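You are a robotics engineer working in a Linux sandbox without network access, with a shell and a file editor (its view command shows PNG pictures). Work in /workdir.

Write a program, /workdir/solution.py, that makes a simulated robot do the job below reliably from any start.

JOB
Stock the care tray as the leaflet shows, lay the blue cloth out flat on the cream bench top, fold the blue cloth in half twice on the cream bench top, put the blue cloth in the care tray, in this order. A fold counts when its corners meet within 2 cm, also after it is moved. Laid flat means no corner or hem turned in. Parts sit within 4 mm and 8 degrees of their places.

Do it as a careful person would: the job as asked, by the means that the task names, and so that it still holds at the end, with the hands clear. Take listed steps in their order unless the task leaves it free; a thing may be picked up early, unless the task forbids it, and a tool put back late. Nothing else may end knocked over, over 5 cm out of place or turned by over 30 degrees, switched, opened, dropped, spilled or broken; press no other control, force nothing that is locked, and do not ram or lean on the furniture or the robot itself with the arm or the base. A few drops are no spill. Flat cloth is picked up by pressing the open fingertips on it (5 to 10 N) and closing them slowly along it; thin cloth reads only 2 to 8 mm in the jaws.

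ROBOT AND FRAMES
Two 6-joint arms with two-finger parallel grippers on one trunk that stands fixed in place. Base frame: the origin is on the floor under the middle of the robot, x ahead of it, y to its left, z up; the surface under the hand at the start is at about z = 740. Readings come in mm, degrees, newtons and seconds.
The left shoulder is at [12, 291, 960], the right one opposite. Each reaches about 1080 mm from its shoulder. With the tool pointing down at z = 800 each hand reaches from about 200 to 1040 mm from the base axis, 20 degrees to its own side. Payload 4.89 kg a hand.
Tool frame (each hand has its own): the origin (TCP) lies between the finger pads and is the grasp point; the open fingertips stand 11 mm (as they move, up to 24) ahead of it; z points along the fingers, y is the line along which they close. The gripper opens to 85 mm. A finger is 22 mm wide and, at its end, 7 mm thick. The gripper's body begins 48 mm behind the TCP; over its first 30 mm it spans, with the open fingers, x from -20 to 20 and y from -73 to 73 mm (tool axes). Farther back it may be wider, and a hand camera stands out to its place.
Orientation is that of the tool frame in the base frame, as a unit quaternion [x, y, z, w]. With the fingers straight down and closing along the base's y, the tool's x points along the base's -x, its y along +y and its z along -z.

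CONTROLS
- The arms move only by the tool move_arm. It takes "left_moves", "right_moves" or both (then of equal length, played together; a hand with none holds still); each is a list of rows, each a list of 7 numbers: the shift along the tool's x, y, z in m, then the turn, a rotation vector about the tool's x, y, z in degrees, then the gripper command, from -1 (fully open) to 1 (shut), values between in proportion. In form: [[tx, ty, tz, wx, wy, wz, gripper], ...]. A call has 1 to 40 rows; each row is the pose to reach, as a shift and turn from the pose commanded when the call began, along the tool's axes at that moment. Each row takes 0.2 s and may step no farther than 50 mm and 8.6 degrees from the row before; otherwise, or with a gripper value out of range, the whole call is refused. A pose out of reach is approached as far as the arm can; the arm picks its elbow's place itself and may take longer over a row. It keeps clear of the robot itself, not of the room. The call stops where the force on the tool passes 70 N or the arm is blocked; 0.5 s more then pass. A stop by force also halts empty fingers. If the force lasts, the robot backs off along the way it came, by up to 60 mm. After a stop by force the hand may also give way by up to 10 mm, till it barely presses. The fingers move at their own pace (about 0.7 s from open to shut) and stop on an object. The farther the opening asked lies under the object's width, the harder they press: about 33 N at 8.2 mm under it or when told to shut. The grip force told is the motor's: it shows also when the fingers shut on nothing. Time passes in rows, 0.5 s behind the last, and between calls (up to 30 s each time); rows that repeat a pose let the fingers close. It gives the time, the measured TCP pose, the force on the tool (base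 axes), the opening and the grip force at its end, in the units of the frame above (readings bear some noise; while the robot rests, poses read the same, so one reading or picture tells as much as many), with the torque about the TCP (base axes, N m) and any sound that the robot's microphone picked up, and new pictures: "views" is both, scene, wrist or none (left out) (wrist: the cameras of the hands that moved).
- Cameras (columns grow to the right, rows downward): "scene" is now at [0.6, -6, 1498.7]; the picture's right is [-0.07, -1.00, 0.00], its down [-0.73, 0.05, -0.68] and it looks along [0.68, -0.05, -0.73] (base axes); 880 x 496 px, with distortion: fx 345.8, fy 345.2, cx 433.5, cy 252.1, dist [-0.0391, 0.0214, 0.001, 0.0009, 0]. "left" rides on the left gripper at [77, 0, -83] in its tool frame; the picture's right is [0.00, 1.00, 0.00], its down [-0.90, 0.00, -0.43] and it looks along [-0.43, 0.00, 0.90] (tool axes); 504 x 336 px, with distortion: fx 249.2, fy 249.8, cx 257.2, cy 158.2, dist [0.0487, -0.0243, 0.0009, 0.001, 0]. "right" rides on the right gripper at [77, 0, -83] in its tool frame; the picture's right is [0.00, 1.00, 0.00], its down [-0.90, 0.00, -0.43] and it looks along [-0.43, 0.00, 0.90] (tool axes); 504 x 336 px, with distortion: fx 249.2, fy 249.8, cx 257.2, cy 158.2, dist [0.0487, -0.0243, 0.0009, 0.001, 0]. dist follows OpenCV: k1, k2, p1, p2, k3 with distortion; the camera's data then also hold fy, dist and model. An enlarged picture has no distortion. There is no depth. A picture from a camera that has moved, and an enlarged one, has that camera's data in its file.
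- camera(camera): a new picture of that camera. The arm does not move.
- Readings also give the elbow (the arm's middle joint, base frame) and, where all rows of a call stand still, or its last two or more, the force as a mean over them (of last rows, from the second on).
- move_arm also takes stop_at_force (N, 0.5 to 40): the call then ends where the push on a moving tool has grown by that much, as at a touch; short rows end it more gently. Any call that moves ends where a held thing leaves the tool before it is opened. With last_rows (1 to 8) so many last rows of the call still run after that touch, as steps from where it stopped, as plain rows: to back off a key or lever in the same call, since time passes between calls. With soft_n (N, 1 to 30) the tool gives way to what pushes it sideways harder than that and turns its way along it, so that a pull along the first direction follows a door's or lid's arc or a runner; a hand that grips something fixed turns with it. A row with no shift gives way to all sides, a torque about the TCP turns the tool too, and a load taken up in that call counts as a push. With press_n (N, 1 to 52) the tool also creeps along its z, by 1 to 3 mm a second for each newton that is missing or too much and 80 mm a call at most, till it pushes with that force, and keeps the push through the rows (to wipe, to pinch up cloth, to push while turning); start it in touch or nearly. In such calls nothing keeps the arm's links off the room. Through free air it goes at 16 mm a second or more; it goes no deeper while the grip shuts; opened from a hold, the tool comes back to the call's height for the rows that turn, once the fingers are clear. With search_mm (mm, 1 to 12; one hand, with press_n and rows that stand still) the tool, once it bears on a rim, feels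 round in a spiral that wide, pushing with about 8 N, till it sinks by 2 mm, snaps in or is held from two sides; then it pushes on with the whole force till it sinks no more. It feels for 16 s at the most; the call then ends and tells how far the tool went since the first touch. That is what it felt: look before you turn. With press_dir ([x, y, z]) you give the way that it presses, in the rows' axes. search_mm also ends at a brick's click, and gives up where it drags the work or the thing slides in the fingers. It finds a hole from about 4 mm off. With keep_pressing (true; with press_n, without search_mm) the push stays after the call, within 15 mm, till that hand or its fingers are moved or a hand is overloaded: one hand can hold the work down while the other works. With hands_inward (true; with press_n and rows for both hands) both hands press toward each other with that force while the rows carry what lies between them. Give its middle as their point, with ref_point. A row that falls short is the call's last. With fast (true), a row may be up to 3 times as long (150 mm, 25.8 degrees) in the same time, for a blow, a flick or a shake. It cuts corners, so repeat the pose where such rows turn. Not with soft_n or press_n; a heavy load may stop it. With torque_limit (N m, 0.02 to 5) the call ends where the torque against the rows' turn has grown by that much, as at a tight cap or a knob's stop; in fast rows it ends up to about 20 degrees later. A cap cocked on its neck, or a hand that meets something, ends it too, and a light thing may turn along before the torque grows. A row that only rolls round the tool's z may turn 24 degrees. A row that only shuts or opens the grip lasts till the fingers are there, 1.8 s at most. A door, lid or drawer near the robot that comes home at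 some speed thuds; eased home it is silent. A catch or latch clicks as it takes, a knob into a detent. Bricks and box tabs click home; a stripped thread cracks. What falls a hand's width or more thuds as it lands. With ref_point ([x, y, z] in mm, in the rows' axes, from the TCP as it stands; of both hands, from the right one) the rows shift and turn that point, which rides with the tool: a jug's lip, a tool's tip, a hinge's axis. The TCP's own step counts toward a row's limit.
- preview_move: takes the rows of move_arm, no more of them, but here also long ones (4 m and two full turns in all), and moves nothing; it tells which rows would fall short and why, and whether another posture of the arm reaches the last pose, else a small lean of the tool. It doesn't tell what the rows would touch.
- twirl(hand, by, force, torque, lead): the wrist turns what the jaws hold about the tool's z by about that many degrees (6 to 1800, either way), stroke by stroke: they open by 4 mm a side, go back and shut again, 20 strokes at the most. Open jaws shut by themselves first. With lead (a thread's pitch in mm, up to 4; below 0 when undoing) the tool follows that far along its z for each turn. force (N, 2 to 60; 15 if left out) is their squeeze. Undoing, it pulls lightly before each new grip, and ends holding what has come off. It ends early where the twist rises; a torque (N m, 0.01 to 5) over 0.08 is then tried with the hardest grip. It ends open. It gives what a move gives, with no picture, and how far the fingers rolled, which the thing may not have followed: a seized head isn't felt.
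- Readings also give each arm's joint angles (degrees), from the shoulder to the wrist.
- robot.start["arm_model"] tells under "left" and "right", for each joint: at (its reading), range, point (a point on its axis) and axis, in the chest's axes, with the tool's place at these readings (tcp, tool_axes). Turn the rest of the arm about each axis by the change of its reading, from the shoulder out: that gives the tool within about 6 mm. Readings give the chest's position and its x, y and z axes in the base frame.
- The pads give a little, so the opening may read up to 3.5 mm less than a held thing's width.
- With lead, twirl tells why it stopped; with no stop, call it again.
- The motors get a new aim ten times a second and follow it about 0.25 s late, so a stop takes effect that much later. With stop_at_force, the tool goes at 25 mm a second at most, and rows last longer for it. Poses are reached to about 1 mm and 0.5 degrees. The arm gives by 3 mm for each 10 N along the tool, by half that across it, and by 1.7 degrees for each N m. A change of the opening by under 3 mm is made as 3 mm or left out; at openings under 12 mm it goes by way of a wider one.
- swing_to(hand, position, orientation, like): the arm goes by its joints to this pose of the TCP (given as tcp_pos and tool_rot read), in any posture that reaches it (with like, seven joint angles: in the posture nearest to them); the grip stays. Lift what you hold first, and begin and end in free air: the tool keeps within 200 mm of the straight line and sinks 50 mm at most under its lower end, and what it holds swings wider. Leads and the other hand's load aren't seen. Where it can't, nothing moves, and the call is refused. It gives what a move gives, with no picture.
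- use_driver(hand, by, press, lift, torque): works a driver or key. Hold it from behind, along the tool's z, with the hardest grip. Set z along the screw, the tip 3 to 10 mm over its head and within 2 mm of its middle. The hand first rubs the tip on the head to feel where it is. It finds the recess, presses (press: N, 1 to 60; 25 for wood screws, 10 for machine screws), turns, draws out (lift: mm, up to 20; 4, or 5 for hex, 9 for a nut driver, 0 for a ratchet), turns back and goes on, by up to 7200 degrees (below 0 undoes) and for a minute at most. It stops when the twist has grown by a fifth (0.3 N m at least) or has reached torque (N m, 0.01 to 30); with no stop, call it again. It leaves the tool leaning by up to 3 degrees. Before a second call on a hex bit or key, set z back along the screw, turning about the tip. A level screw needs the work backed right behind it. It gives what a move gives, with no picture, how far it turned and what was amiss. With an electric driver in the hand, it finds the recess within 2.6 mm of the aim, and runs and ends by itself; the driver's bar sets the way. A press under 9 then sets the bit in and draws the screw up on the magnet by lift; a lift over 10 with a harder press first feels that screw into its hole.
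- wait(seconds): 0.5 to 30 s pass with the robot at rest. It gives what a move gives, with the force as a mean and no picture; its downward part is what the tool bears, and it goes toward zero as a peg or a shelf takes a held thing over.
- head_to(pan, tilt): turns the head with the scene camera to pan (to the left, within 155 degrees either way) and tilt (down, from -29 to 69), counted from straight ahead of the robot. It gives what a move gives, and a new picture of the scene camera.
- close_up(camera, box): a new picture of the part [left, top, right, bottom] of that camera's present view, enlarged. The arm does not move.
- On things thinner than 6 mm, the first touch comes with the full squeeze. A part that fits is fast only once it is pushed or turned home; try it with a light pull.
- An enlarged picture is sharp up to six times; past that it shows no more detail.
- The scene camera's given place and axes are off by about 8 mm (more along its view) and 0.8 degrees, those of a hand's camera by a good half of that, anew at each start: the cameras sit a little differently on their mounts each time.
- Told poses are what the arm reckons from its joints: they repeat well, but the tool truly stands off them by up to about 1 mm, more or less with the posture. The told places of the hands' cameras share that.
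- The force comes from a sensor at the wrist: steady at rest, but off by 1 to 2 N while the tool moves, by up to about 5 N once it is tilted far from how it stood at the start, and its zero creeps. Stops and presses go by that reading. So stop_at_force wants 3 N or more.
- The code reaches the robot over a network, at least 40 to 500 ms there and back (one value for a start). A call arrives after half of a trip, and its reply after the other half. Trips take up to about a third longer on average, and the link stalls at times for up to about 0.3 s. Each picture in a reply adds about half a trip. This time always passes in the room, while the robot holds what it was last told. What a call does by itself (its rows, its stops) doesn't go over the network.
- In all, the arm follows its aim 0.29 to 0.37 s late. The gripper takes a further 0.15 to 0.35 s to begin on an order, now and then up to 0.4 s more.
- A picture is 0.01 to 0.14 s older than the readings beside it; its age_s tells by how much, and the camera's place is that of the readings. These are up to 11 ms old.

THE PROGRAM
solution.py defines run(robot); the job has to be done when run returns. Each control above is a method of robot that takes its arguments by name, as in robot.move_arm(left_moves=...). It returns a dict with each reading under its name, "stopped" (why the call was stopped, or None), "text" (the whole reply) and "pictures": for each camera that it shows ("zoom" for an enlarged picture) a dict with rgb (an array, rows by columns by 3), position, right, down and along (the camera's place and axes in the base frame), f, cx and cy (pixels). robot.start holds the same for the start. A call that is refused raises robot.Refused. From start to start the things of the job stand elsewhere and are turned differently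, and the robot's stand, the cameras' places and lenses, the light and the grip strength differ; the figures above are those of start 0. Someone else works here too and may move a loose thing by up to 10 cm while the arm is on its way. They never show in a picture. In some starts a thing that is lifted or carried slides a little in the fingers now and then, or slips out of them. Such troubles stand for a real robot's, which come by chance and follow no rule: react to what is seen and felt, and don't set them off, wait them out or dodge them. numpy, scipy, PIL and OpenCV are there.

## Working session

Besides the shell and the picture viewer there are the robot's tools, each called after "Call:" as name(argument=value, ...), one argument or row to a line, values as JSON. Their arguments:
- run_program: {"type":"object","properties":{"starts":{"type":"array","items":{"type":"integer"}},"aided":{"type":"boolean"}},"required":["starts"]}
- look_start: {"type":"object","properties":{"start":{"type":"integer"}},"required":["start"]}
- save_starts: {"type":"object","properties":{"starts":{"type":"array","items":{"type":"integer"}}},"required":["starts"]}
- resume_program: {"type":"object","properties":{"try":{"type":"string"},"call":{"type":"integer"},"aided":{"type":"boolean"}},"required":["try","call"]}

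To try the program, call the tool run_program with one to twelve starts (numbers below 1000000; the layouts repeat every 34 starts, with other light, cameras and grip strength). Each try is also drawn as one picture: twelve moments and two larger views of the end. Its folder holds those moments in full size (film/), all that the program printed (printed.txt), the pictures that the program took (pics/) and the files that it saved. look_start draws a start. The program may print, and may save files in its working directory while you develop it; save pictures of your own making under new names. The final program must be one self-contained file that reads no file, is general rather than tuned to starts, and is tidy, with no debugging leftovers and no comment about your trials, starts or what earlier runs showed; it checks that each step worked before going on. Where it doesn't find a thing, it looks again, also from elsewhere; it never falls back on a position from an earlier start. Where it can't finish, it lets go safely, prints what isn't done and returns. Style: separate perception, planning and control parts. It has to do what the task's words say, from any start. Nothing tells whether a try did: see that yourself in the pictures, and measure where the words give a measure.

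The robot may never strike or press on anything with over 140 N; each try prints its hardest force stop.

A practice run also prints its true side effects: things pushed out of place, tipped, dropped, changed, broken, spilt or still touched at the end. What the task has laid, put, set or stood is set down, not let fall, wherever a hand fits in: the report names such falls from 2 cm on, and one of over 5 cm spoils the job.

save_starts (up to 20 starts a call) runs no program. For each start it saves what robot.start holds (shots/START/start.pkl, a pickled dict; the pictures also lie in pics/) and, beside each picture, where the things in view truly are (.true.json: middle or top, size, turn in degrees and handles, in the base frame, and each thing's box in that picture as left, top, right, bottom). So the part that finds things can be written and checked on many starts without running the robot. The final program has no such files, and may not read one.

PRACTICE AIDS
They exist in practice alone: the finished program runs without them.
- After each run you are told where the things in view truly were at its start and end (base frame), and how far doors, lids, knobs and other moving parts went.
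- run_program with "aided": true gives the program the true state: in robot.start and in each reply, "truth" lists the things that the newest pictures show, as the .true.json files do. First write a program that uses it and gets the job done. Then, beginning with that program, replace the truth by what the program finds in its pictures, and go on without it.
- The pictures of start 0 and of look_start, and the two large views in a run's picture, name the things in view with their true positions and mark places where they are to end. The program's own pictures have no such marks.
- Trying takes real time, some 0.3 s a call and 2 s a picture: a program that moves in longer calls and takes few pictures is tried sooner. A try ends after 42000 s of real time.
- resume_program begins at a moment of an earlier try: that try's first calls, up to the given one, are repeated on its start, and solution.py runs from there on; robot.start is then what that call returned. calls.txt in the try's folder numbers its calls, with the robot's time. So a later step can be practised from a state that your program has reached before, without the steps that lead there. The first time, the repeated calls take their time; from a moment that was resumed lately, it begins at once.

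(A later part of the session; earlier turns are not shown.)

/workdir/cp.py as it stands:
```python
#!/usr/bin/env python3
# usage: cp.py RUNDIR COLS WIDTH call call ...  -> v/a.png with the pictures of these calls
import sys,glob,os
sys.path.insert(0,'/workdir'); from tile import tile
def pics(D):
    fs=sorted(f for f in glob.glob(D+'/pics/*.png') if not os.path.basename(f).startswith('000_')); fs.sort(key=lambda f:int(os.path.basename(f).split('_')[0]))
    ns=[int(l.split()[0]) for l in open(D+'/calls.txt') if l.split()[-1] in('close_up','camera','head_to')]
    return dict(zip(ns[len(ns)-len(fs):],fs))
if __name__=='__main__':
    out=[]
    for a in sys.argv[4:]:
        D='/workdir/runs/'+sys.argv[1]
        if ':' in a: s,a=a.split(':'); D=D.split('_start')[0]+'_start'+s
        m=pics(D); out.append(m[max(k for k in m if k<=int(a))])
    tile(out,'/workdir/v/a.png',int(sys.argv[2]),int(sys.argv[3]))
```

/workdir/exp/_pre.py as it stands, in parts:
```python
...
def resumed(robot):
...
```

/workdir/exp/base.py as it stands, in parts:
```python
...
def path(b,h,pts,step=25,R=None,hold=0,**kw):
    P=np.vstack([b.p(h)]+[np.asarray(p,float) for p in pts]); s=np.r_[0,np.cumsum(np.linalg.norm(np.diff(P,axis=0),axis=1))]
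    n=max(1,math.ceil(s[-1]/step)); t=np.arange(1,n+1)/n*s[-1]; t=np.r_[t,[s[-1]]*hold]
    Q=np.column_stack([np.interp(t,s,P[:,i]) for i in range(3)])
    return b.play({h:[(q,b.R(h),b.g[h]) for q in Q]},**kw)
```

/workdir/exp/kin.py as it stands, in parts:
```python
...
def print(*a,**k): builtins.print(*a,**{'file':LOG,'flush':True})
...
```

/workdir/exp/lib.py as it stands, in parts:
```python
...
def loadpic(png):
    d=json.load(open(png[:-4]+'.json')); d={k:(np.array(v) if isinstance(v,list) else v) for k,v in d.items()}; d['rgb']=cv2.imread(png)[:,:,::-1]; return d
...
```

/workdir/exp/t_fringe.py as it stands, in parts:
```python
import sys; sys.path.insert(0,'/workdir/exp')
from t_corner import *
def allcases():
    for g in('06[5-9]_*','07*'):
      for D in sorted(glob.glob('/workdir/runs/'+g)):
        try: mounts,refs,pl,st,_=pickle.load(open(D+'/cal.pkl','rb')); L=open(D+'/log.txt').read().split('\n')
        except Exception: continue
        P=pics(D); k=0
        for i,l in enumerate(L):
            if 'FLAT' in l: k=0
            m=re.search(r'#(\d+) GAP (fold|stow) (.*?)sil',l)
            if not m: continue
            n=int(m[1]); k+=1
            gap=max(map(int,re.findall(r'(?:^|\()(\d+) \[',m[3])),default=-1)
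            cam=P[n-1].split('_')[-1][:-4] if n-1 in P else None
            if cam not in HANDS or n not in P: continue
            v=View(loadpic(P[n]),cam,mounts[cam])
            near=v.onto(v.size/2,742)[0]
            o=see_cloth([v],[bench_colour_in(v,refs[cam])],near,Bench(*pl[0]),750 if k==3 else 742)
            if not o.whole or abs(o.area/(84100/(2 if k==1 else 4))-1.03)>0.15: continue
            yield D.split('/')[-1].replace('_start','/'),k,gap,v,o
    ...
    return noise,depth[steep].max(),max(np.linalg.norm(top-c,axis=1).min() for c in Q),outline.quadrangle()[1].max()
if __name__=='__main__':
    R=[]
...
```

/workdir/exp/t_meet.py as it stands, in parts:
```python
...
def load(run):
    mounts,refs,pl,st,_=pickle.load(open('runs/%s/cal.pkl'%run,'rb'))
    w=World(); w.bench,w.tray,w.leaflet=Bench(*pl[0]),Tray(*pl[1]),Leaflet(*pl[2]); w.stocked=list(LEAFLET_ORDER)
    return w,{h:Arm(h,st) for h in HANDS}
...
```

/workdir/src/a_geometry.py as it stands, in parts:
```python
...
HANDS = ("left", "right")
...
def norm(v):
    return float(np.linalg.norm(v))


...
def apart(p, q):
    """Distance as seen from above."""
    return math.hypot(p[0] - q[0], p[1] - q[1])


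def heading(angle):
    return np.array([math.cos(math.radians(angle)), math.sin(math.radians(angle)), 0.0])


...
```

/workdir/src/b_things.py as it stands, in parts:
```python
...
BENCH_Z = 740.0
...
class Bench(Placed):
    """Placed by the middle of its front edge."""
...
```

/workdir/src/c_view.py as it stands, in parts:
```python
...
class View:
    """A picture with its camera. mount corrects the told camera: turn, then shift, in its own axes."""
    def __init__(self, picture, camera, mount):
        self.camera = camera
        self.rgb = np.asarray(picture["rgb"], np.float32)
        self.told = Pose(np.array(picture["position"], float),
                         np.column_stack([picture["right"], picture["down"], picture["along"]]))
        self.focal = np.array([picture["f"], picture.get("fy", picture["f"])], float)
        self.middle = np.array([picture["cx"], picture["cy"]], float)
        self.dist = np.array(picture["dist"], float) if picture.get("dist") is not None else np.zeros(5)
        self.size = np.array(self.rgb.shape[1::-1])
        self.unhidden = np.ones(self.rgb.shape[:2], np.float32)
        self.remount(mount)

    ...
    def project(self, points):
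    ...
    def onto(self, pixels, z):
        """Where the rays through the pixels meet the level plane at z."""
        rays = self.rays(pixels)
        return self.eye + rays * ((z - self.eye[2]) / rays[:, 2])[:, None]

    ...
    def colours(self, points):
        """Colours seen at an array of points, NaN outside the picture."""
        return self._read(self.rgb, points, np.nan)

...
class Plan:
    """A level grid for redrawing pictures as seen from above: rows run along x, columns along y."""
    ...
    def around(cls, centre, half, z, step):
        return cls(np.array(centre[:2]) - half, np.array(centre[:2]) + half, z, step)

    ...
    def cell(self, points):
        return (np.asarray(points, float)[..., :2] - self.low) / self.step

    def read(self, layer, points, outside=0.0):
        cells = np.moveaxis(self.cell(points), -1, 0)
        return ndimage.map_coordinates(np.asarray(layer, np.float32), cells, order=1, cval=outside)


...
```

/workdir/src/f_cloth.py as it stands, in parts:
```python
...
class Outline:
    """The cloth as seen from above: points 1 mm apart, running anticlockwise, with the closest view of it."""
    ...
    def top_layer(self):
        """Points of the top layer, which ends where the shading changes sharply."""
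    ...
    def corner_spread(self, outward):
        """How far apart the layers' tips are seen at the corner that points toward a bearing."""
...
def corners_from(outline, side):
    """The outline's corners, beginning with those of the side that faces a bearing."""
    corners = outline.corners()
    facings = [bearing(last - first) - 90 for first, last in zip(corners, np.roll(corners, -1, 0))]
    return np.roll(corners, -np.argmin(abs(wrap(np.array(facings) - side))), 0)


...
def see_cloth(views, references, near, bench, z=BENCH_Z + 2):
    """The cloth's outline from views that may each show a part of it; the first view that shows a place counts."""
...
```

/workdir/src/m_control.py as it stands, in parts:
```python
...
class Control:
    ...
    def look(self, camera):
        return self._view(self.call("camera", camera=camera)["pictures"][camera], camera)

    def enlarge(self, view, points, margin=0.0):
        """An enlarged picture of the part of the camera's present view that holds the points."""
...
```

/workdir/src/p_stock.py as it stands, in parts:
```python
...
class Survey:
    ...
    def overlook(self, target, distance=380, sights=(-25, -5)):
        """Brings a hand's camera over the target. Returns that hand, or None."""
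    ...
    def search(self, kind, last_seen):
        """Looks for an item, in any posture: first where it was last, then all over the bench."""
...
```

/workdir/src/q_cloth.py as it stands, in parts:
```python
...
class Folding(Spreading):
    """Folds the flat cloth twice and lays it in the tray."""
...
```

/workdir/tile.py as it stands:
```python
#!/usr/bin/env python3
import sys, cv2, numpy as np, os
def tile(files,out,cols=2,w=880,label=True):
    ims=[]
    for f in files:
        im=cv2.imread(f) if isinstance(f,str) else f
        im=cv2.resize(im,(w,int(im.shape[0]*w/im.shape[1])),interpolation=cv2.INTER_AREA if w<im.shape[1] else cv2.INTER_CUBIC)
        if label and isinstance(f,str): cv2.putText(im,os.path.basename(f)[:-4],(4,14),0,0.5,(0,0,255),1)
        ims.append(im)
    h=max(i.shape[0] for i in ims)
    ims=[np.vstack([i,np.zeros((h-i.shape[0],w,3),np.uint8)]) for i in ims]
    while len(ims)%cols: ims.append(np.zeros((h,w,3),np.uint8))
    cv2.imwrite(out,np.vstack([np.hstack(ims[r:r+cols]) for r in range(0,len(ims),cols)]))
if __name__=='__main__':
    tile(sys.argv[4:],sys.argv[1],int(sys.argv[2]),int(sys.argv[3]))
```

View /workdir/v/a.png

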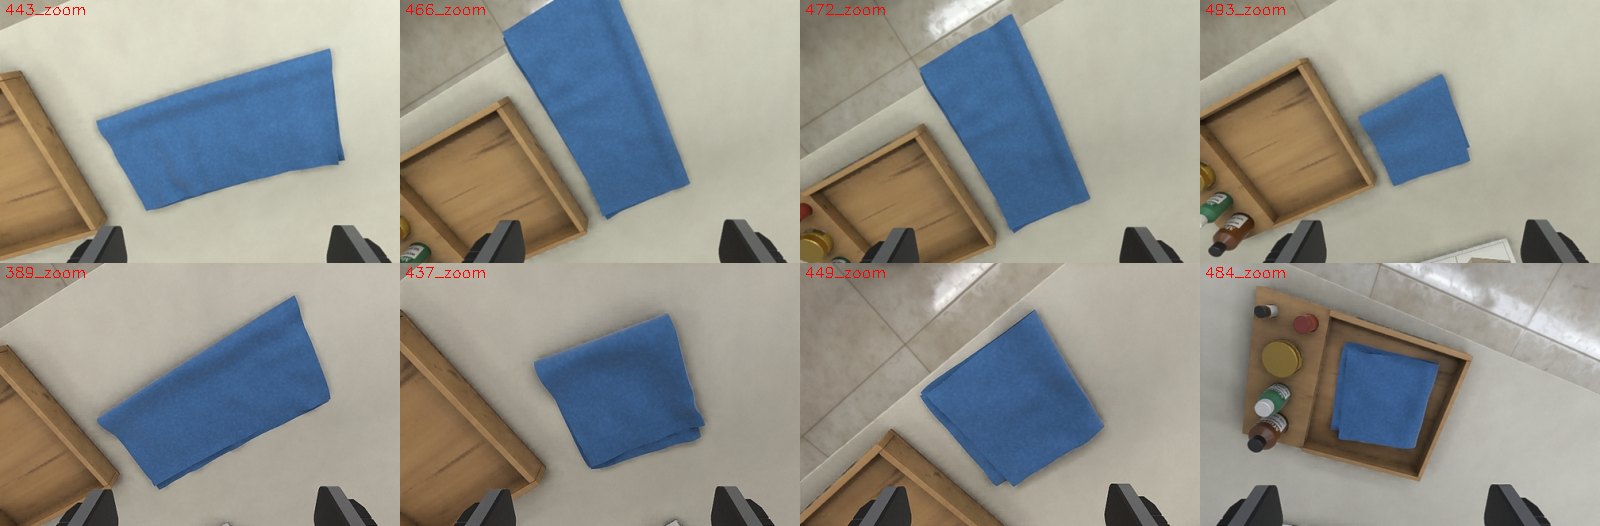

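```bash
cd /workdir && cat exp/lib.py; cat exp/t_fringe.py | head -40; cat > exp/t_top.py <<'E'
import sys,re; sys.path.insert(0,'/workdir/exp')
from lib import *
def events(globs):
    for g in globs:
      for D in sorted(glob.glob('/workdir/runs/'+g)):
        try: mounts,refs,pl,st,_=pickle.load(open(D+'/cal.pkl','rb')); L=open(D+'/log.txt').read().split('\n')
        except Exception: continue
        P=pics(D)
        for i,l in enumerate(L):
            m=re.search(r'#(\d+) GAP (fold \(|fold \d|stow \d)',l)
            if not m: continue
            k=1 if m[2][-1]=='(' else 2 if m[2][0]=='f' else 3
            n=int(m[1]); T=[x for x in L[:i] if 'TRUE' in x]; C,B=[np.array(eval(t[t.index('[['):])) for t in T[:-3:-1]]
            cam=P[n-1].split('_')[-1][:-4] if n-1 in P else None
            if cam not in HANDS or n not in P: continue
            v=View(loadpic(P[n]),cam,mounts[cam]); w=View(loadpic(P[n-1]),cam,mounts[cam]); bench=Bench(*pl[0])
            near=v.onto(v.size/2,BENCH_Z)[0]
            o=see_cloth([v,w],[refs[cam]]*2,near,bench,BENCH_Z+(10 if k==3 else 2))
            yield D.split('/')[-1].replace('_start','/')[1:],k,C,B,o
if __name__=='__main__':
    E=[]
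    for name,k,C,B,o in events(sys.argv[1:]):
        E.append((name,k,C,B,o.points,o.centre,o.area,o.view.rgb.astype(np.uint8),{a:b for a,b in vars(o.view).items() if a not in('rgb','unhidden','told')}))
    pickle.dump(E,open('/workdir/exp/events.pkl','wb')); print(len(E))
E
time python3 exp/t_top.py '072*' '075*' '076*' '077*' '085*' '086*'
```

```text
import sys,pickle,glob,json,time; sys.path.insert(0,'/workdir')
for f in sorted(glob.glob('/workdir/src/[a-y]_*.py')): exec(open(f).read())
from tile import tile
np.set_printoptions(precision=2,suppress=True,linewidth=170)
Z6=np.zeros(6)
def loadpic(png):
    d=json.load(open(png[:-4]+'.json')); d={k:(np.array(v) if isinstance(v,list) else v) for k,v in d.items()}; d['rgb']=cv2.imread(png)[:,:,::-1]; return d
def note(*a): print(*[np.round(x,2) if isinstance(x,(float,np.ndarray,np.floating)) else x for x in a],end=' ')
def truth(n): return None
from cp import pics
import sys; sys.path.insert(0,'/workdir/exp')
from t_corner import *
def allcases():
    for g in('06[5-9]_*','07*'):
      for D in sorted(glob.glob('/workdir/runs/'+g)):
        try: mounts,refs,pl,st,_=pickle.load(open(D+'/cal.pkl','rb')); L=open(D+'/log.txt').read().split('\n')
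        except Exception: continue
        P=pics(D); k=0
        for i,l in enumerate(L):
            if 'FLAT' in l: k=0
            m=re.search(r'#(\d+) GAP (fold|stow) (.*?)sil',l)
            if not m: continue
            n=int(m[1]); k+=1
            gap=max(map(int,re.findall(r'(?:^|\()(\d+) \[',m[3])),default=-1)
            cam=P[n-1].split('_')[-1][:-4] if n-1 in P else None
            if cam not in HANDS or n not in P: continue
            v=View(loadpic(P[n]),cam,mounts[cam])
            near=v.onto(v.size/2,742)[0]
            o=see_cloth([v],[bench_colour_in(v,refs[cam])],near,Bench(*pl[0]),750 if k==3 else 742)
            if not o.whole or abs(o.area/(84100/(2 if k==1 else 4))-1.03)>0.15: continue
            yield D.split('/')[-1].replace('_start','/'),k,gap,v,o
def measure(view,outline,T):
    plan = Plan.around(outline.centre, 175, outline.centre[2], 0.5)
    inside = cv2.fillPoly(np.zeros(plan.points.shape[:2], np.uint8), [plan.cell(outline.points)[:, ::-1].round().astype(np.int32)], 1)
    depth = ndimage.distance_transform_edt(inside) * plan.step
    G = ndimage.gaussian_gradient_magnitude(np.nan_to_num(tones(view.colours(plan.points)[...,1:].mean(-1))), 2.4)/plan.step
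    noise=np.percentile(G[depth>30],99)
    steep=G>T
    top=plan.points[largest_part(ndimage.binary_opening((inside>0)&~steep,iterations=2))]
    Q=outline.quadrangle()[0]
    return noise,depth[steep].max(),max(np.linalg.norm(top-c,axis=1).min() for c in Q),outline.quadrangle()[1].max()
if __name__=='__main__':
    R=[]
    for name,k,gap,v,o in allcases():
        R.append((k,-gap,name,measure(v,o,0.025),measure(v,o,0.035)[1:3]))
    for k,g,name,a,b in sorted(R): print(k,name,-g,'n%.3f d%.0f c%.0f m%.0f'%a,'d%.0f c%.0f'%b,end=' | ')
159
real	0m25.640s
user	0m22.370s
sys	0m3.747s
```

```bash
cd /workdir && cat > exp/t_top2.py <<'E'
import sys,re; sys.path.insert(0,'/workdir/exp')
from lib import *
def load():
    for name,k,C,B,pts,centre,area,rgb,vv in pickle.load(open('/workdir/exp/events.pkl','rb')):
        v=View.__new__(View); vars(v).update(vv); v.rgb=rgb.astype(np.float32); v.unhidden=np.ones(rgb.shape[:2],np.float32)
        o=Outline.__new__(Outline); o.points,o.centre,o.area,o.view=pts,centre,area,v
        yield name,k,C,B,o
if __name__=='__main__':
  R=[]
  for name,k,C,B,o in load():
    if k!=1: continue
    near=np.argsort(B[:,0]); top=o.top_layer()
    for s in (1,-1):
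        t=C[max(near[:2],key=lambda i:s*B[i,1])]; b=C[max(near[2:],key=lambda i:s*B[i,1])]
        tip=top[np.argmax(top@heading(45*s))]; bs=o.view.onto(o.view.project(b),742)[0]
        R.append((round(apart(t,b)),round(norm(t-b)),name,int(t[2]-740),int(b[2]-740),round(apart(tip,t)),round(apart(tip,bs)),round(o.corner_spread(45*s))))
  for r in sorted(R)[::-1]:
    if r[0]>11 or max(r[-2:])>13: print('true %d/%d %s h %d,%d tiperr %d est %d spread %d'%r)
  print(len(R),np.percentile([r[0] for r in R],[50,75,90]),np.percentile([r[5] for r in R],[50,75,90,97]))
E
python3 exp/t_top2.py; python3 exp/t_stages.py '07[2567]*'; python3 exp/t_stages.py '08[56]*'
```

```text
true 29/32 86/85 h 28,14 tiperr 35 est 1 spread 3
true 20/22 77/67 h 10,17 tiperr 27 est 1 spread 2
true 20/20 77/67 h 9,6 tiperr 22 est 1 spread 2
true 14/21 86/79 h 18,3 tiperr 11 est 5 spread 4
true 14/20 75/49 h 15,1 tiperr 7 est 8 spread 9
true 14/19 86/85 h 25,13 tiperr 18 est 6 spread 5
true 14/16 86/85 h 8,1 tiperr 11 est 3 spread 15
true 14/16 75/52 h 17,9 tiperr 12 est 11 spread 12
true 14/14 86/90 h 3,4 tiperr 14 est 2 spread 3
true 13/20 77/66 h 16,1 tiperr 7 est 6 spread 28
true 13/18 76/60 h 13,1 tiperr 13 est 5 spread 12
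true 12/22 77/95 h 19,1 tiperr 14 est 4 spread 4
true 12/21 76/64 h 21,4 tiperr 12 est 2 spread 3
true 12/21 76/62 h 21,4 tiperr 14 est 4 spread 5
true 12/13 77/72 h 6,1 tiperr 2 est 13 spread 4
true 9/11 86/85 h 6,1 tiperr 2 est 11 spread 14
true 7/7 76/65 h 1,1 tiperr 5 est 11 spread 15
true 6/6 77/68 h 2,1 tiperr 3 est 3 spread 14
true 4/4 86/78 h 1,1 tiperr 2 est 4 spread 16
true 2/2 77/75 h 1,1 tiperr 3 est 5 spread 20
108 [ 6.   9.  12.3] [ 5.    8.   12.   17.16]
/workdir/runs/072_start32 list index out of range
/workdir/runs/072_start33 list index out of range
/workdir/runs/072_start34 list index out of range
/workdir/runs/072_start35 list index out of range
/workdir/runs/072_start36 list index out of range
/workdir/runs/072_start37 list index out of range
/workdir/runs/072_start37 list index out of range
/workdir/runs/072_start38 list index out of range
/workdir/runs/072_start39 list index out of range
/workdir/runs/072_start40 list index out of range
/workdir/runs/072_start41 list index out of range
/workdir/runs/072_start42 list index out of range
75/44 [14, 13, 16, 14, 13, 17] shf   3,4     8,-9    5,0   clp   0,4     3,-10   1,-1  u-20 hang  -2,2    -1,1     0,-3    0,1   v-61 end   2,3    14,-10  12,-1 
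75/45 [9, 7, 13, 6, 5, 11] shf   1,2    -1,-3    2,2   clp   0,2    -4,-2   -3,3   u-13 hang  -1,-14   0,-16   0,-12   0,-12 v-66 end   4,1     0,-4   -5,2  
75/46 [16, 13, 21, 15, 14, 13] shf  -4,1     3,3    -8,9   clp  -5,2     2,4    -9,11  u-14 hang  -1,-13  -1,-12   0,-18   1,-5  v-69 end   0,0    11,0     2,8  
75/47 [16, 16, 16, 17, 17, 14] shf -14,1   -10,-3  -16,-1  clp -14,1    -7,-3  -16,-1  u-11 hang  -1,-25  -1,-12  -1,-16   0,-8  v-71 end -13,2   -12,0   -13,2  
75/48 [12, 10, 10, 5, 6, 13] shf  -8,1    -3,0    -1,0   clp  -3,0    -3,-2   -3,-1  u-10 hang  -1,-17  -2,-12  -1,-13   0,-11 v-71 end -12,5    -1,-3   -4,2  
75/48 [10, 9, 17, 15, 14, 12] shf   9,1     0,4     4,-1  clp   4,0    -5,8    -1,-2  u-18 hang  -1,-3    0,-9    1,3     0,-3  v-64 end   7,1     2,8     5,-3 
75/50 [21, 21, 22, 23, 23, 30] shf   3,21    0,19   -2,7   clp   4,22    1,23   -4,5   u-17 hang  -1,-6    0,-12  -1,-7    1,-2  v-62 end   3,23   -6,29    3,4  
75/50 [9, 8, 11, 9, 8, 12] shf   1,2     0,3     2,6   clp  -1,2    -3,4    -3,8   u-19 hang   0,-7    0,-6    0,-3    1,-5  v-66 end   2,2     3,3     6,9  
75/51 [14, 14, 17, 12, 11, 15] shf   4,5     1,-5    2,7   clp   3,5    -1,-5   -1,7   u-17 hang  -1,-7   -1,-12  -2,-8    1,-7  v-61 end   9,3     7,-6    8,7  
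75/52 [11, 11, 11, 15, 15, 11] shf  -5,1     3,-3   -6,4   clp  -7,1    -2,-2  -10,7   u-12 hang   0,-16   0,-10   1,-16   1,-4  v-69 end   0,-1   10,-4    4,2  
75/53 [12, 10, 11, 11, 10, 13] shf   1,-3   -1,6    -3,3   clp   1,-5   -1,5    -4,2   u-17 hang  -1,-8    0,-10   0,-6    1,-2  v-61 end   3,-5    3,3     0,3  
75/54 [7, 6, 7, 3, 4, 8] shf  -2,2    -2,0     3,3   clp  -1,1    -2,0     1,2   u-11 hang  -1,-10   0,-8    0,-6    1,-10 v-70 end   0,1     1,-1    6,4  
75/55 [14, 14, 15, 15, 15, 14] shf   8,-3   -6,0    -5,0   clp   6,-2   -6,0    -7,3   u-14 hang  -1,-11   0,-20   0,-6    1,-5  v-69 end  12,-3   -2,-1    0,2  
76/56 [11, 12, 15, 10, 9, 12] shf  -4,-4    7,-8    2,-9  clp  -4,-3    3,-7   -2,-7  u-17 hang  -1,-2   -1,3    -1,-6    1,0   v-62 end   0,-3   11,-6    6,-5 
76/57 [12, 11, 13, 13, 13, 18] shf   7,-2   -3,3     2,7   clp   4,-5   -5,2    -3,6   u-15 hang  -1,-7    0,-14  -1,-6    1,-5  v-75 end  15,-4    3,1     3,7  
76/58 [9, 10, 10, 14, 13, 7] shf  -6,-4   -3,-5  -10,1   clp  -6,-4   -3,-5   -9,1   u-13 hang  -1,-13  -1,-6    0,-8    0,0   v-72 end  -1,-4    2,-5   -3,1  
76/59 [9, 8, 12, 8, 7, 11] shf   4,-1    0,0     7,5   clp   2,0    -2,1     4,6   u-18 hang   0,-7    0,-8    1,-6    1,-11 v-66 end   4,-2    3,-1   11,3  
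76/60 [17, 15, 15, 14, 13, 14] shf  -9,5    -6,-2   -9,-1  clp  -7,6    -7,-2  -10,0   u-17 hang   0,-10   0,0     0,-1    1,3   v-63 end  -5,1     3,-3    1,-1 
76/61 [15, 13, 13, 17, 15, 13] shf  -9,-2   -7,2   -10,5   clp -12,-1  -10,3   -13,8   u-15 hang   0,-20   0,-9    0,-11   1,-6  v-62 end   0,-3    4,2     1,7  
76/62 [12, 11, 11, 13, 10, 11] shf  -8,4    -2,2    -9,2   clp  -8,3    -5,1   -11,2   u-14 hang  -2,-18  -2,-11  -2,-14  -1,-8  v-68 end  -2,2     2,1    -1,1  
76/63 [25, 25, 28, 22, 21, 32] shf   5,-7   -2,9    14,6   clp   3,-8   -2,11   11,13  u-16 hang  -1,-2    0,-5    0,2     1,-14 v-58 end  15,-7    1,7    26,12 
76/64 [18, 17, 25, 9, 10, 16] shf   5,2     2,-6    8,-1  clp   3,2     1,-7    4,-5  u-16 hang  -2,-4   -1,-6    0,-2    1,-7  v-66 end   2,2     2,-7    8,1  
76/65 [17, 16, 15, 13, 13, 15] shf  -8,-3   -7,6    -9,-1  clp  -5,-2  -10,6   -10,-3  u-18 hang  -1,-13  -1,-6    2,-2    1,-2  v-65 end  -8,-1   -5,7    -4,-1 
76/77 [12, 11, 16, 10, 9, 8] shf   8,0     4,-5    3,5   clp   4,0     0,-4   -2,6   u-19 hang  -1,-2   -1,-8    0,-3    1,-1  v-63 end   5,1     4,-3    2,5  
76/83 [14, 13, 19, 8, 9, 10] shf   4,3    12,5     7,7   clp   1,4     6,6     2,8   u-19 hang   1,3     1,0     2,-4    2,0   v67 end   4,1     9,1     6,3  
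77/66 [24, 13, 12, 13, 12, 20] shf  -3,2    -7,-1   -4,8   clp  -4,3    -9,0    -6,8   u-15 hang  -1,-12   0,-8    0,-1    0,-3  v-71 end  10,-2   11,-6   18,0  
77/67 [12, 12, 12, 11, 11, 25] shf   5,-8    1,3     4,3   clp   2,-9   -1,2     0,1   u-17 hang  -1,-1    0,-2    0,2     1,-1  v-64 end  16,-19   3,-2   16,-8 
77/67 [13, 13, 15, 10, 12, 15] shf   5,-1   -1,-2    8,-9  clp   0,0    -4,-1    2,-9  u-13 hang  -1,-8    1,-7    0,-2    0,-11 v-72 end   4,2    -4,3     5,-5 
77/68 [12, 12, 12, 11, 12, 19] shf  -2,4     6,-5    2,-2  clp  -1,4     4,-5    1,-1  u-16 hang  -1,-3   -2,-1    0,-8    1,-4  v-70 end  -2,4    13,-8   11,-3 
77/68 [12, 11, 16, 9, 9, 21] shf   1,4     3,-7    2,4   clp  -1,4     0,-5   -1,4   u-18 hang  -1,-2   -1,0     0,-2    1,0   v-66 end   5,4    16,-13  15,-3 
77/69 [21, 21, 29, 17, 17, 19] shf   6,-1    0,1     3,8   clp   4,-2   -3,2    -4,10  u-17 hang  -1,-3    0,-10   0,0     1,3   v-64 end   8,-1    4,2     5,10 
77/70 [17, 17, 18, 11, 12, 22] shf  -6,-3   10,0     1,-8  clp  -3,-2    6,0    -1,-8  u-13 hang   0,-6   -1,-2    1,-14   0,-5  v-64 end  -9,6    11,-3    0,-9 
77/71 [15, 13, 21, 11, 14, 21] shf   9,0    11,-7    4,-4  clp   7,-2    7,-8    0,-3  u-17 hang   0,-2    0,-12   0,-13   2,-2  v-72 end  18,-2   20,-7   13,-2 
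77/72 [15, 14, 16, 6, 8, 12] shf   4,-2    5,-5   12,-4  clp   0,-2   -1,-5    4,-5  u-18 hang  -1,2    -1,1     0,2     1,-4  v-61 end   6,-3    5,-6    7,-3 
77/73 [7, 7, 7, 7, 8, 12] shf   0,-4   -6,0    -4,0   clp  -2,-3   -7,0    -6,1   u-11 hang  -1,-19   0,-16  -1,-13   0,-11 v-65 end   5,-5   -5,0     6,-1 
77/74 [12, 11, 13, 11, 11, 11] shf   4,-5    1,6     3,-4  clp   0,-5   -2,6    -1,-4  u-19 hang  -1,-6    0,-8    0,-4    1,-6  v-66 end   3,-5   -1,4     4,-3 
77/75 [15, 13, 13, 7, 6, 15] shf   5,7     1,2     1,7   clp   4,5    -1,0    -2,6   u-17 hang  -3,-7   -1,-11  -1,-7    0,-6  v-72 end   7,6     7,2     6,7  
77/76 [9, 9, 10, 6, 7, 11] shf   4,-2    4,1     9,3   clp   2,-2    2,1     5,4   u-11 hang  -2,-11  -1,-15  -1,-14   0,-18 v-72 end   1,-1    1,1    11,-1 
77/95 [19, 19, 25, 12, 12, 16] shf   3,1    11,1     4,-5  clp  -1,1     8,-3   -3,-4  u-19 hang  -1,-2   -1,-2    0,-14   1,-2  v-58 end   1,1    16,-2    7,-1 
[14.3 13.3 15.8 12.  12.  15.6] [18.2 16.8 21.2 15.2 15.6 20.5]
86/78 [12, 11, 12, 7, 5, 10] shf  -1,3     1,3    -1,0   clp  -2,4    -4,3    -4,-2  u-18 hang   0,-4    1,-2    1,0     0,0   v-66 end   0,2     1,3     1,-1 
86/79 [11, 12, 15, 10, 10, 14] shf   7,-9    3,-1    7,-4  clp   3,-10   1,-2    2,-5  u-19 hang  -1,0     1,-5    1,-3    2,-2  v-64 end   9,-11   5,-1   10,-6 
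86/80 [11, 10, 11, 11, 9, 9] shf  -9,-2   -6,-5   -8,-2  clp  -9,-3   -6,-6   -9,-3  u-15 hang   2,-15   1,-6    2,-11   2,-6  v-72 end  -6,-1    0,-6   -2,-3 
86/81 [17, 16, 16, 14, 15, 15] shf   8,-2   -4,9     2,8   clp   5,-1   -5,9    -1,10  u-16 hang   1,-6    4,-13   1,-2    3,-6  v-66 end  11,-5   -1,4     6,3  
86/82 [15, 14, 25, 7, 8, 13] shf   2,-3    0,5     4,6   clp  -2,-2   -3,5    -2,5   u-15 hang   1,-7    1,-4    1,-4    2,-4  v-71 end   1,-5   -1,2     5,3  
86/84 [22, 21, 26, 17, 18, 17] shf   5,4    -1,0    -5,17  clp   4,4    -2,0    -8,14  u-17 hang   1,-7    2,-13   2,-7    0,2   v-70 end   6,3     5,-2    2,13 
86/85 [51, 52, 52, 54, 54, 54] shf -22,27   -3,52  -13,15  clp   2,27   -4,54  -16,17  u-9 hang   4,-22   4,-22   6,-16   2,-3  v-62 end -27,31   -8,53   -9,20 
86/85 [22, 24, 24, 24, 21, 25] shf  -7,5    14,17   -4,19  clp  -7,5    13,16   -7,17  u-10 hang   3,-12   2,-9    7,-26   3,-5  v-66 end  -1,4    21,14    5,13 
86/86 [10, 10, 12, 9, 9, 10] shf   0,4     4,-5    8,1   clp  -1,4     1,-5    1,0   u-20 hang   0,0     0,1     1,-2    2,-1  v-64 end  -1,3     5,-4    8,4  
86/87 [7, 6, 9, 5, 6, 8] shf  -3,1    -1,0     0,0   clp  -4,0    -3,-1   -2,-1  u-13 hang   1,-11   1,-5    1,-7    2,-7  v-71 end  -2,-1    1,-3    3,-3 
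86/88 [15, 15, 15, 13, 12, 14] shf  -6,1    -4,2    -6,7   clp  -5,1    -4,2    -8,7   u-12 hang   2,-13   1,-8    2,-8    2,-3  v-70 end  -3,0     0,0    -1,7  
86/89 [12, 12, 16, 5, 5, 11] shf   2,1     1,-2    5,3   clp  -1,1    -1,-2    1,3   u-18 hang   0,-6    1,-5    2,-6    3,-8  v-69 end   2,0     3,-3    7,3  
86/90 [14, 15, 19, 15, 14, 13] shf -13,-2   -5,-5  -11,2   clp  -9,-2   -4,-6  -11,1   u-12 hang   3,-19   0,-8    3,-14   1,-5  v-67 end -10,-2   -2,-5   -4,2  
[17.3 17.1 19.8 15.1 14.7 16.7] [22.3 22.4 25.4 18.9 18.8 19.3]
```

```bash
cd /workdir && cat > exp/t_top3.py <<'E'
import sys; sys.path.insert(0,'/workdir/exp')
from t_top2 import *
out=[]
for name,k,C,B,o in load():
    if k!=1: continue
    near=np.argsort(B[:,0]); v=o.view
    for s in (1,-1):
        t=C[max(near[:2],key=lambda i:s*B[i,1])]; b=C[max(near[2:],key=lambda i:s*B[i,1])]
        plan=Plan.around((t+b)/2-heading(45*s)*12,45,742,0.4); im=np.nan_to_num(v.colours(plan.points))
        g=im[...,2]; bb=im[...,2]>im[...,0]*1.3; m=np.median(g[bb]); im=np.ascontiguousarray(np.dstack([((g/m-1)*330+150).clip(0,255)]*3).astype(np.uint8))
        for c,col in ((t,(0,0,255)),(b,(255,0,0))):
            q=plan.cell(v.onto(v.project(c),742)[0]); cv2.circle(im,(int(q[1]),int(q[0])),2,col,-1)
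        cv2.putText(im,'%s %d h%d,%d'%(name,apart(t,b),t[2]-740,b[2]-740),(3,16),0,0.55,(0,200,0),2); out.append((apart(t,b),im[:225,:225]))
out=[o[1] for o in sorted(out,key=lambda o:-o[0])][:21]
cv2.imwrite('/workdir/v/a.png',np.vstack([np.hstack(out[i:i+7]) for i in range(0,len(out),7)]))
E
python3 exp/t_top3.py; python3 exp/t_raise.py '07[567]*'
```

```text
75/44  flat 6,1,1,7   edge 6,-8,-13,7    f1 3,4,13,2    edge 3,3,10,-1    c-d -5,5   -3,4   f2 2,2,4,13   -4,2 9,8 -1,5 G14
75/45  flat 1,4,4,1   edge 1,-6,-4,1     f1 1,2,2,1     edge 1,2,-1,-3    c-d -1,-3  -4,-2  f2 1,2,7,9    -2,1 2,0 -3,3 G9
75/46  flat 1,5,1,1   edge 1,-7,-6,1     f1 1,7,19,2    edge 1,6,17,-1    c-d 1,8    -2,8   f2 1,4,6,14   -2,-5 -3,3 -8,-5 G16
75/47  flat 11,9,2,1  edge 13,9,-10,1    f1 13,7,6,1    edge 12,7,-2,-4   c-d -1,4   0,3    f2 4,3,3,8    -2,10 -3,-4 -1,-6 G16
75/48  flat 11,1,2,1  edge 10,-14,-6,1   f1 11,20,9,1   edge 11,20,7,-9   c-d 0,-1   1,0    f2 6,5,6,16   0,7 1,5 0,7 G12
75/48  flat 1,1,6,4   edge 1,-9,5,4      f1 1,14,5,4    edge 1,14,-2,-3   c-d 1,5    0,5    f2 1,6,7,7    -1,9 1,5 -4,1 G10
75/50  flat 10,1,1,1  edge 10,-8,-5,1    f1 9,8,8,1     edge 8,7,5,-11    c-d -9,6   -4,9   f2 4,4,4,15   -2,3 19,0 13,-2 G21
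75/50  flat 1,4,1,14  edge 1,-7,-12,13   f1 1,10,19,9   edge 1,10,13,-1   c-d 2,-3   0,-4   f2 1,3,3,7    -2,2 -3,0 -6,4 G9
75/51  flat 2,1,1,1   edge 3,-7,-7,1     f1 1,5,9,1     edge 1,5,4,-5     c-d -5,-4  -4,-1  f2 1,2,4,11   -5,4 6,1 -7,2 G14
75/52  flat 8,5,1,8   edge 8,-1,-14,8    f1 7,8,17,9    edge 5,5,10,-6    c-d -2,12  -6,11  f2 2,2,6,6    -1,-5 3,3 -4,-6 G11
75/53  flat 11,1,1,1  edge 9,-4,-10,1    f1 9,9,12,1    edge 8,7,4,-7     c-d -6,6   -4,6   f2 4,4,4,13   -5,-1 5,1 -2,-3 G12
75/54  flat 4,1,3,1   edge 4,-5,-4,1     f1 4,4,4,1     edge 4,4,4,-3     c-d 1,-6   -1,-5  f2 2,2,8,8    -1,-2 -1,-2 -2,3 G7
75/55  flat 11,1,4,1  edge 11,-12,0,1    f1 9,15,9,1    edge 7,13,-3,-10  c-d 0,10   4,10   f2 6,10,8,11  0,-5 3,9 0,-4 G14
76/56  flat 1,5,1,5   edge 1,-1,-5,5     f1 1,7,6,4     edge 1,8,2,-3     c-d 5,4    2,5    f2 1,1,4,8    4,-3 7,7 9,2 G11
76/57  flat 1,1,1,6   edge 1,-12,-13,6   f1 1,8,19,7    edge 1,8,12,0     c-d -1,9   -4,9   f2 1,5,1,9    -3,-3 1,8 -5,1 G12
76/58  flat 1,1,1,2   edge 1,-7,-14,2    f1 1,7,13,2    edge 1,7,11,-8    c-d 0,9    -4,7   f2 1,3,3,4    4,-7 5,-2 0,-9 G9
76/59  flat 5,2,1,11  edge 4,0,-6,11     f1 4,8,14,7    edge 3,9,8,4      c-d -2,-7  -2,-8  f2 3,5,5,6    1,4 0,0 -5,7 G9
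76/60  flat 6,6,2,1   edge 6,-4,-4,1     f1 5,4,13,1    edge 5,2,1,-13    c-d -9,6   -2,5   f2 3,2,12,18  -4,-8 3,-4 1,-8 G17
76/61  flat 1,5,1,1   edge 1,-4,-14,1    f1 1,2,19,1    edge 1,2,5,-11    c-d -5,4   1,5    f2 1,1,2,13   3,-9 -1,-6 -4,-9 G15
76/62  flat 3,4,1,4   edge 3,-3,-13,4    f1 1,3,21,4    edge 1,2,11,-11   c-d 0,6    3,8    f2 1,1,2,10   -4,-7 -2,-1 -2,-8 G12
76/63  flat 1,1,1,1   edge 2,-16,-2,1    f1 1,15,9,1    edge 1,11,5,-3    c-d -6,10  -6,9   f2 1,4,5,22   -9,-3 6,5 -8,12 G25
76/64  flat 3,1,1,1   edge 3,-9,-3,1     f1 4,21,6,1    edge 4,14,3,-12   c-d -6,-5  -1,-4  f2 2,3,5,19   -2,5 6,2 0,8 G18
76/65  flat 6,7,12,1  edge 6,4,12,1      f1 6,7,1,1     edge 6,7,-8,-10   c-d -3,-3  -5,-2  f2 4,4,19,17  -2,8 -3,-1 -8,0 G17
76/77  flat 5,1,4,1   edge 5,-12,1,1     f1 5,10,3,1    edge 5,10,-3,-10  c-d -5,-1  -2,-1  f2 4,5,7,14   1,9 5,5 -5,5 G12
76/83  flat 7,1,8,3   edge 8,-12,0,2     f1 8,16,1,1    edge 8,14,-3,-4   c-d 2,7    0,9    f2 6,7,11,10  4,-3 7,-6 6,-12 G14
77/66  flat 5,1,1,1   edge 5,-10,-14,1   f1 5,7,16,1    edge 5,6,16,-8    c-d -3,9   1,14   f2 3,3,7,24   -2,-3 2,7 -12,0 G24
77/67  flat 4,1,1,4   edge 4,-14,-6,4    f1 4,9,5,1     edge 4,9,2,-1     c-d -6,1   -8,0   f2 2,5,5,10   -3,0 8,5 -3,4 G12
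77/67  flat 17,5,4,5  edge 17,1,-10,6    f1 17,10,9,6   edge 18,3,6,2     c-d 4,23   0,26   f2 14,5,2,12  4,25 -89,142 5,6 G168
77/67  flat 6,1,4,15  edge 6,-13,-5,15   f1 4,17,7,6    edge 3,17,7,6     c-d -3,0   -6,2   f2 4,10,11,8  1,0 8,9 0,7 G13
77/68  flat 19,7,5,5  edge 18,-8,1,5     f1 15,14,9,5   edge 9,9,3,3      c-d 3,1    -1,4   f2 6,6,5,6    4,2 10,8 6,5 G12
77/68  flat 7,15,2,7  edge 7,6,-2,7      f1 1,2,5,4     edge 1,2,0,0      c-d -6,0   -6,0   f2 1,2,6,6    -3,0 9,2 -2,1 G12
77/69  flat 2,1,2,1   edge 2,-4,-3,1     f1 2,10,5,1    edge 1,8,0,-8     c-d -5,3   -3,4   f2 1,4,7,21   1,6 -1,0 -8,4 G21
77/70  flat 11,9,4,9  edge 11,0,-6,9     f1 6,6,12,4    edge 6,5,-2,-3    c-d -3,-8  -4,-9  f2 2,3,8,7    -2,6 7,7 -3,17 G17
77/71  flat 2,6,3,3   edge 2,5,-8,3      f1 2,7,8,3     edge 1,5,2,-1     c-d 0,10   0,9    f2 1,4,5,11   3,9 9,12 7,4 G15
77/72  flat 5,1,3,1   edge 5,-15,-3,1    f1 5,19,6,1    edge 4,19,4,-11   c-d -2,-10 1,-10  f2 4,8,9,12   3,5 6,5 4,13 G15
77/73  flat 1,1,1,3   edge 1,-12,-8,3    f1 1,6,10,4    edge 1,6,5,-10    c-d -2,2   0,3    f2 1,2,2,7    0,-6 4,0 1,-4 G7
77/74  flat 6,1,1,2   edge 7,-12,-5,2    f1 5,16,10,2   edge 5,15,2,-1    c-d -3,6   -4,5   f2 3,4,3,10   -6,0 5,4 5,2 G12
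77/75  flat 2,1,12,1  edge 2,-12,7,1     f1 1,10,1,1    edge 2,10,-8,-10  c-d -5,2   -6,0   f2 1,8,15,14  -8,5 -4,1 -8,1 G15
77/76  flat 3,1,1,5   edge 3,-12,-12,5   f1 2,9,9,2     edge 2,9,9,1      c-d 2,-3   0,-4   f2 2,2,3,5    1,3 -1,3 -3,8 G9
77/95  flat 8,1,9,1   edge 8,-3,-7,1     f1 8,14,19,1   edge 8,11,17,-9   c-d 5,10   9,11   f2 7,9,15,24  0,3 0,17 5,9 G19
```

View /workdir/v/a.png

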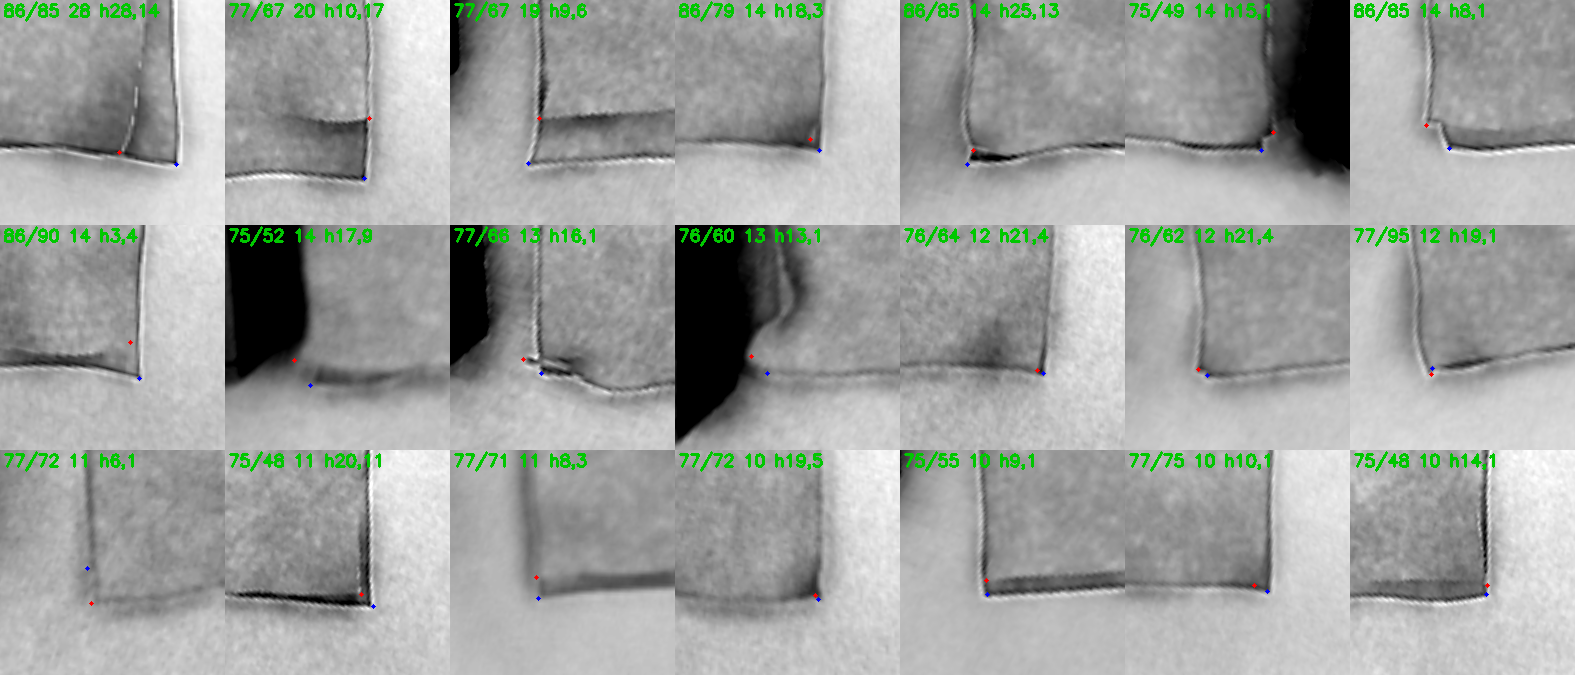

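```bash
cd /workdir && cat > exp/t_looks.py <<'E'
import sys,re; sys.path.insert(0,'/workdir/exp')
from lib import *
def events(globs):
    for g in globs:
      for D in sorted(glob.glob('/workdir/runs/'+g)):
        try: mounts,refs,pl,st,_=pickle.load(open(D+'/cal.pkl','rb')); L=open(D+'/log.txt').read().split('\n')
        except Exception: continue
        P=pics(D); k=-1; j=0
        for i,l in enumerate(L):
            if ' FLAT' in l: k,j=0,0
            if 'BOTCH' in l: k=-1
            m=re.search(r'#(\d+) TRUE',l)
            if not m: continue
            n=int(m[1]); same=' '.join(x for x in L[i+1:i+9] if '#%d '%n in x)
            if re.search('GAP (fold|stow)',same): k+=1; j=0
            else: j+=1
            kk,jj=(0,0) if ' FLAT' in same else (k,j)
            if kk<0: continue
            C=np.array(eval(l[l.index('[['):]))
            cam=P[n-1].split('_')[-1][:-4] if n-1 in P else None
            if cam not in HANDS or n not in P: continue
            v=View(loadpic(P[n]),cam,mounts[cam]); w=View(loadpic(P[n-1]),cam,mounts[cam]); bench=Bench(*pl[0])
            near=v.onto(v.size/2,BENCH_Z)[0]
            o=see_cloth([v,w],[refs[cam]]*2,near,bench,BENCH_Z+(10 if kk==3 else 2))
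            if o.whole: yield D.split('/')[-1].replace('_start','/')[1:]+'#%d'%n,kk,C,'clasp' if 'CLASP' in same else 'new' if jj==0 else 'shift',o
if __name__=='__main__':
    E=[]
    for name,k,C,B,o in events(sys.argv[1:]):
        E.append((name,k,C,B,o.points,o.centre,o.area,o.view.rgb.astype(np.uint8),{a:b for a,b in vars(o.view).items() if a not in('rgb','unhidden','told')}))
    pickle.dump(E,open('/workdir/exp/events.pkl','wb')); print(len(E), o.view.rgb.shape)
E
time python3 exp/t_looks.py '072*' '075*' '076*' '077*' '086*'; grep -n "def overlook" -A32 src/p_stock.py; grep -n "def enlarge" -A14 src/m_control.py;  grep -n "def look_closely" -A8 src/m_control.py; grep -n "def view_poses\|def viewing" -A22 src/*.py | cut -d- -f3- | head -40
```

```text
550 (332, 504, 3)
101:    def overlook(self, target, distance=380, sights=(-25, -5)):
102-        """Brings a hand's camera over the target. Returns that hand, or None."""
103-        control = self.control
104-        for hand in sorted(HANDS, key=lambda hand: apart(control.arms[hand].base, target)):
105-            arm = control.arms[hand]
106-            for sight in sights:
107-                pose = arm.viewpoint(target, distance, bearing(target - arm.base), (sight, 0))
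108-                if pose:
109-                    control.rest([OTHER[hand]])
110-                    if not control.travel(hand, pose, FULL_OPENING):
111-                        return hand
112-        return None
113-
114-    def search(self, kind, last_seen):
115-        """Looks for an item, in any posture: first where it was last, then all over the bench."""
116-        world, tried, best = self.world, [], (0.55, None)
117-        across = world.bench.local(world.tray.centre)[1]
118-        targets = [world.bench.point(u, across + v) for v in (-270, 0, -500, 230) for u in (350, 140)]
119-        for target in ([] if last_seen is None else [at(last_seen, BENCH_Z)]) + targets:
120-            for middle in self.likely_places(kind, target):
121-                if best[0] < 0.68 and all(apart(middle, other) > 25 for other in tried):
122-                    tried.append(middle)
123-                    best = max(best, self.examine(kind, middle), key=lambda each: each[0])
124-            if best[0] >= 0.68:
125-                break
126-        if best[1]:
127-            world.items[kind] = best[1]
128-        return best[1]
129-
130-    def likely_places(self, kind, target):
131-        """Up to three places round the target where a hand's camera sees something like the item."""
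132-        hand = self.world.bench.inset(target) > -100 and self.overlook(target, sights=(-14, -28, -5))
133-        if not hand:
113:    def enlarge(self, view, points, margin=0.0):
114-        """An enlarged picture of the part of the camera's present view that holds the points."""
115-        points = np.atleast_2d(points)
116-        pixels = view.project(points)
117-        pad = margin * view.focal[0] / max(((points - view.eye) @ view.axes[:, 2]).min(), 30.0)
118-        low = np.clip(pixels.min(0) - pad, 0, view.size - 24)
119-        high = np.clip(pixels.max(0) + pad, low + 24, view.size)
120-        reply = self.call("close_up", camera=view.camera, box=[int(value) for value in (*low, *high)])
121-        return self._view(reply["pictures"]["zoom"], view.camera)
122-
123-    def look_closely(self, camera, points, margin):
124-        return self.enlarge(self.look(camera), points, margin)
123:    def look_closely(self, camera, points, margin):
124-        return self.enlarge(self.look(camera), points, margin)
real	1m35.781s
user	1m23.943s
sys	0m15.153s
```

```bash
cd /workdir && grep -n "def viewpoint" -A24 src/g_arms.py; cat > exp/p4.py <<'E'
def run(robot):
  try:
    control, survey = resumed(robot); f = Folding(control, survey); w = f.world; ahead = w.bench.yaw
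    o = f.look(384); hand = o.view.camera; C = own(); print(C.round().tolist(), o.view.eye)
    K = corners_from(o, ahead)[:2]
    for k in K: control.enlarge(control.look(hand), k, 40)
    for k in K:
        for sight in (0, 25):
            h = survey.overlook(k, 220, (sight, sight - 10))
            if h: v = control.enlarge(control.look(h), k, 40); print(v.eye - k)
  except Exception: print(traceback.format_exc())
E
./res.sh p4 086_start85
```

```text
116:    def viewpoint(self, target, distance, yaw, sight=(-12.0, 0.0), most=36):
117-        """A pose from which the hand's camera sees the target; sight: angles from the tool's z to its x and y."""
118-        ray = unit([math.tan(math.radians(sight[0])), math.tan(math.radians(sight[1])), 1.0])
119-        return self.reaching(yaw, lambda axes: target - axes @ (ray * distance + CAMERA_ON_TOOL), most=most)
120-
121-    def rest(self):
122-        """Out of the way, and out of the scene camera's sight of the bench."""
123-        return Pose(np.array([400.0, self.side * 520.0, 1060.0]), tool_axes(0))
124-
125-
126-def gap_between(spheres, others):
127-    distances = np.linalg.norm(spheres[:, None, :3] - others[None, :, :3], axis=2)
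128-    return float((distances - spheres[:, 3:] - others[:, 3]).min())
129-
130-
131-def item_spheres(item):
132-    kind = item.kind
133-    heights = np.linspace(kind.radius, kind.height - kind.radius, 4)
134-    return np.column_stack([item.foot + heights[:, None] * item.axis, [kind.radius * 1.25] * 4])
135-
136-
137-def item_distance(item, points):
138-    along = (points - item.foot) @ item.axis
139-    radial = np.linalg.norm(points - item.foot - along[..., None] * item.axis, axis=-1)
140-    distances = []
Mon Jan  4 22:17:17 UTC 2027
```

Call:
resume_program(
  try="086_start85",
  call=973,
  aided=true,
)

```text
start 85: the program ran to its end; ended at 2058 s after 23 calls; force stops 0; side effects: none; picture: runs/092_start85/film.png
truly, at the start (base frame, mm): care tray middle [711.0, -68.0, 760.0], turned -96.0 degrees; worktop oil bottle middle [886.0, -84.0, 793.0], turned 92.0 degrees; wood soap bottle middle [936.0, -363.0, 789.0], turned -163.0 degrees; beeswax jar middle [611.0, -400.0, 766.0], turned -79.0 degrees; touch-up stick middle [806.0, -286.0, 775.0], turned -104.0 degrees; touch-up pen middle [911.0, -40.0, 776.0], turned -90.0 degrees; blue cloth middle [773.0, 264.0, 757.0], its own corners [[754.0, 379.0, 741.0], [772.0, 283.0, 741.0], [868.0, 176.0, 741.0], [698.0, 277.0, 741.0]], 27% lying open; cream bench top top [930.0, 100.0, 740.0], turned -90.0 degrees; care tray top [715.0, -22.0, 746.0], turned -96.0 degrees
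truly, at the end (base frame, mm): care tray middle [711.0, -68.0, 760.0], turned -96.0 degrees; worktop oil bottle middle [776.0, -180.0, 799.0], turned -95.0 degrees; wood soap bottle middle [725.0, -174.0, 795.0], turned -95.0 degrees; beeswax jar middle [668.0, -169.0, 772.0], turned -96.0 degrees; touch-up stick middle [615.0, -138.0, 781.0], turned -133.0 degrees; touch-up pen middle [610.0, -190.0, 782.0], turned -170.0 degrees; blue cloth middle [737.0, 269.0, 743.0], its own corners [[809.0, 127.0, 753.0], [797.0, 135.0, 765.0], [809.0, 414.0, 746.0], [801.0, 419.0, 741.0]], 51% lying open; cream bench top top [930.0, 100.0, 740.0], turned -90.0 degrees; care tray top [715.0, -22.0, 746.0], turned -96.0 degrees
[[809.0, 127.0, 753.0], [797.0, 135.0, 765.0], [809.0, 414.0, 746.0], [801.0, 419.0, 741.0]] [ 611.31514694  297.03327889 1106.13432399]
[ -2.99131824   3.37960898 222.13823185]
[ 31.97582274 -10.65074815 218.38763064]
[ -2.96385942   2.81649338 221.95595174]
[ 67.69933284   1.31707715 208.72946634]
```

```bash
cd /workdir && python3 tile.py v/a.png 3 500 $(ls runs/092_start85/pics/*zoom.png | tail -6)
```

```text
(no output)
```

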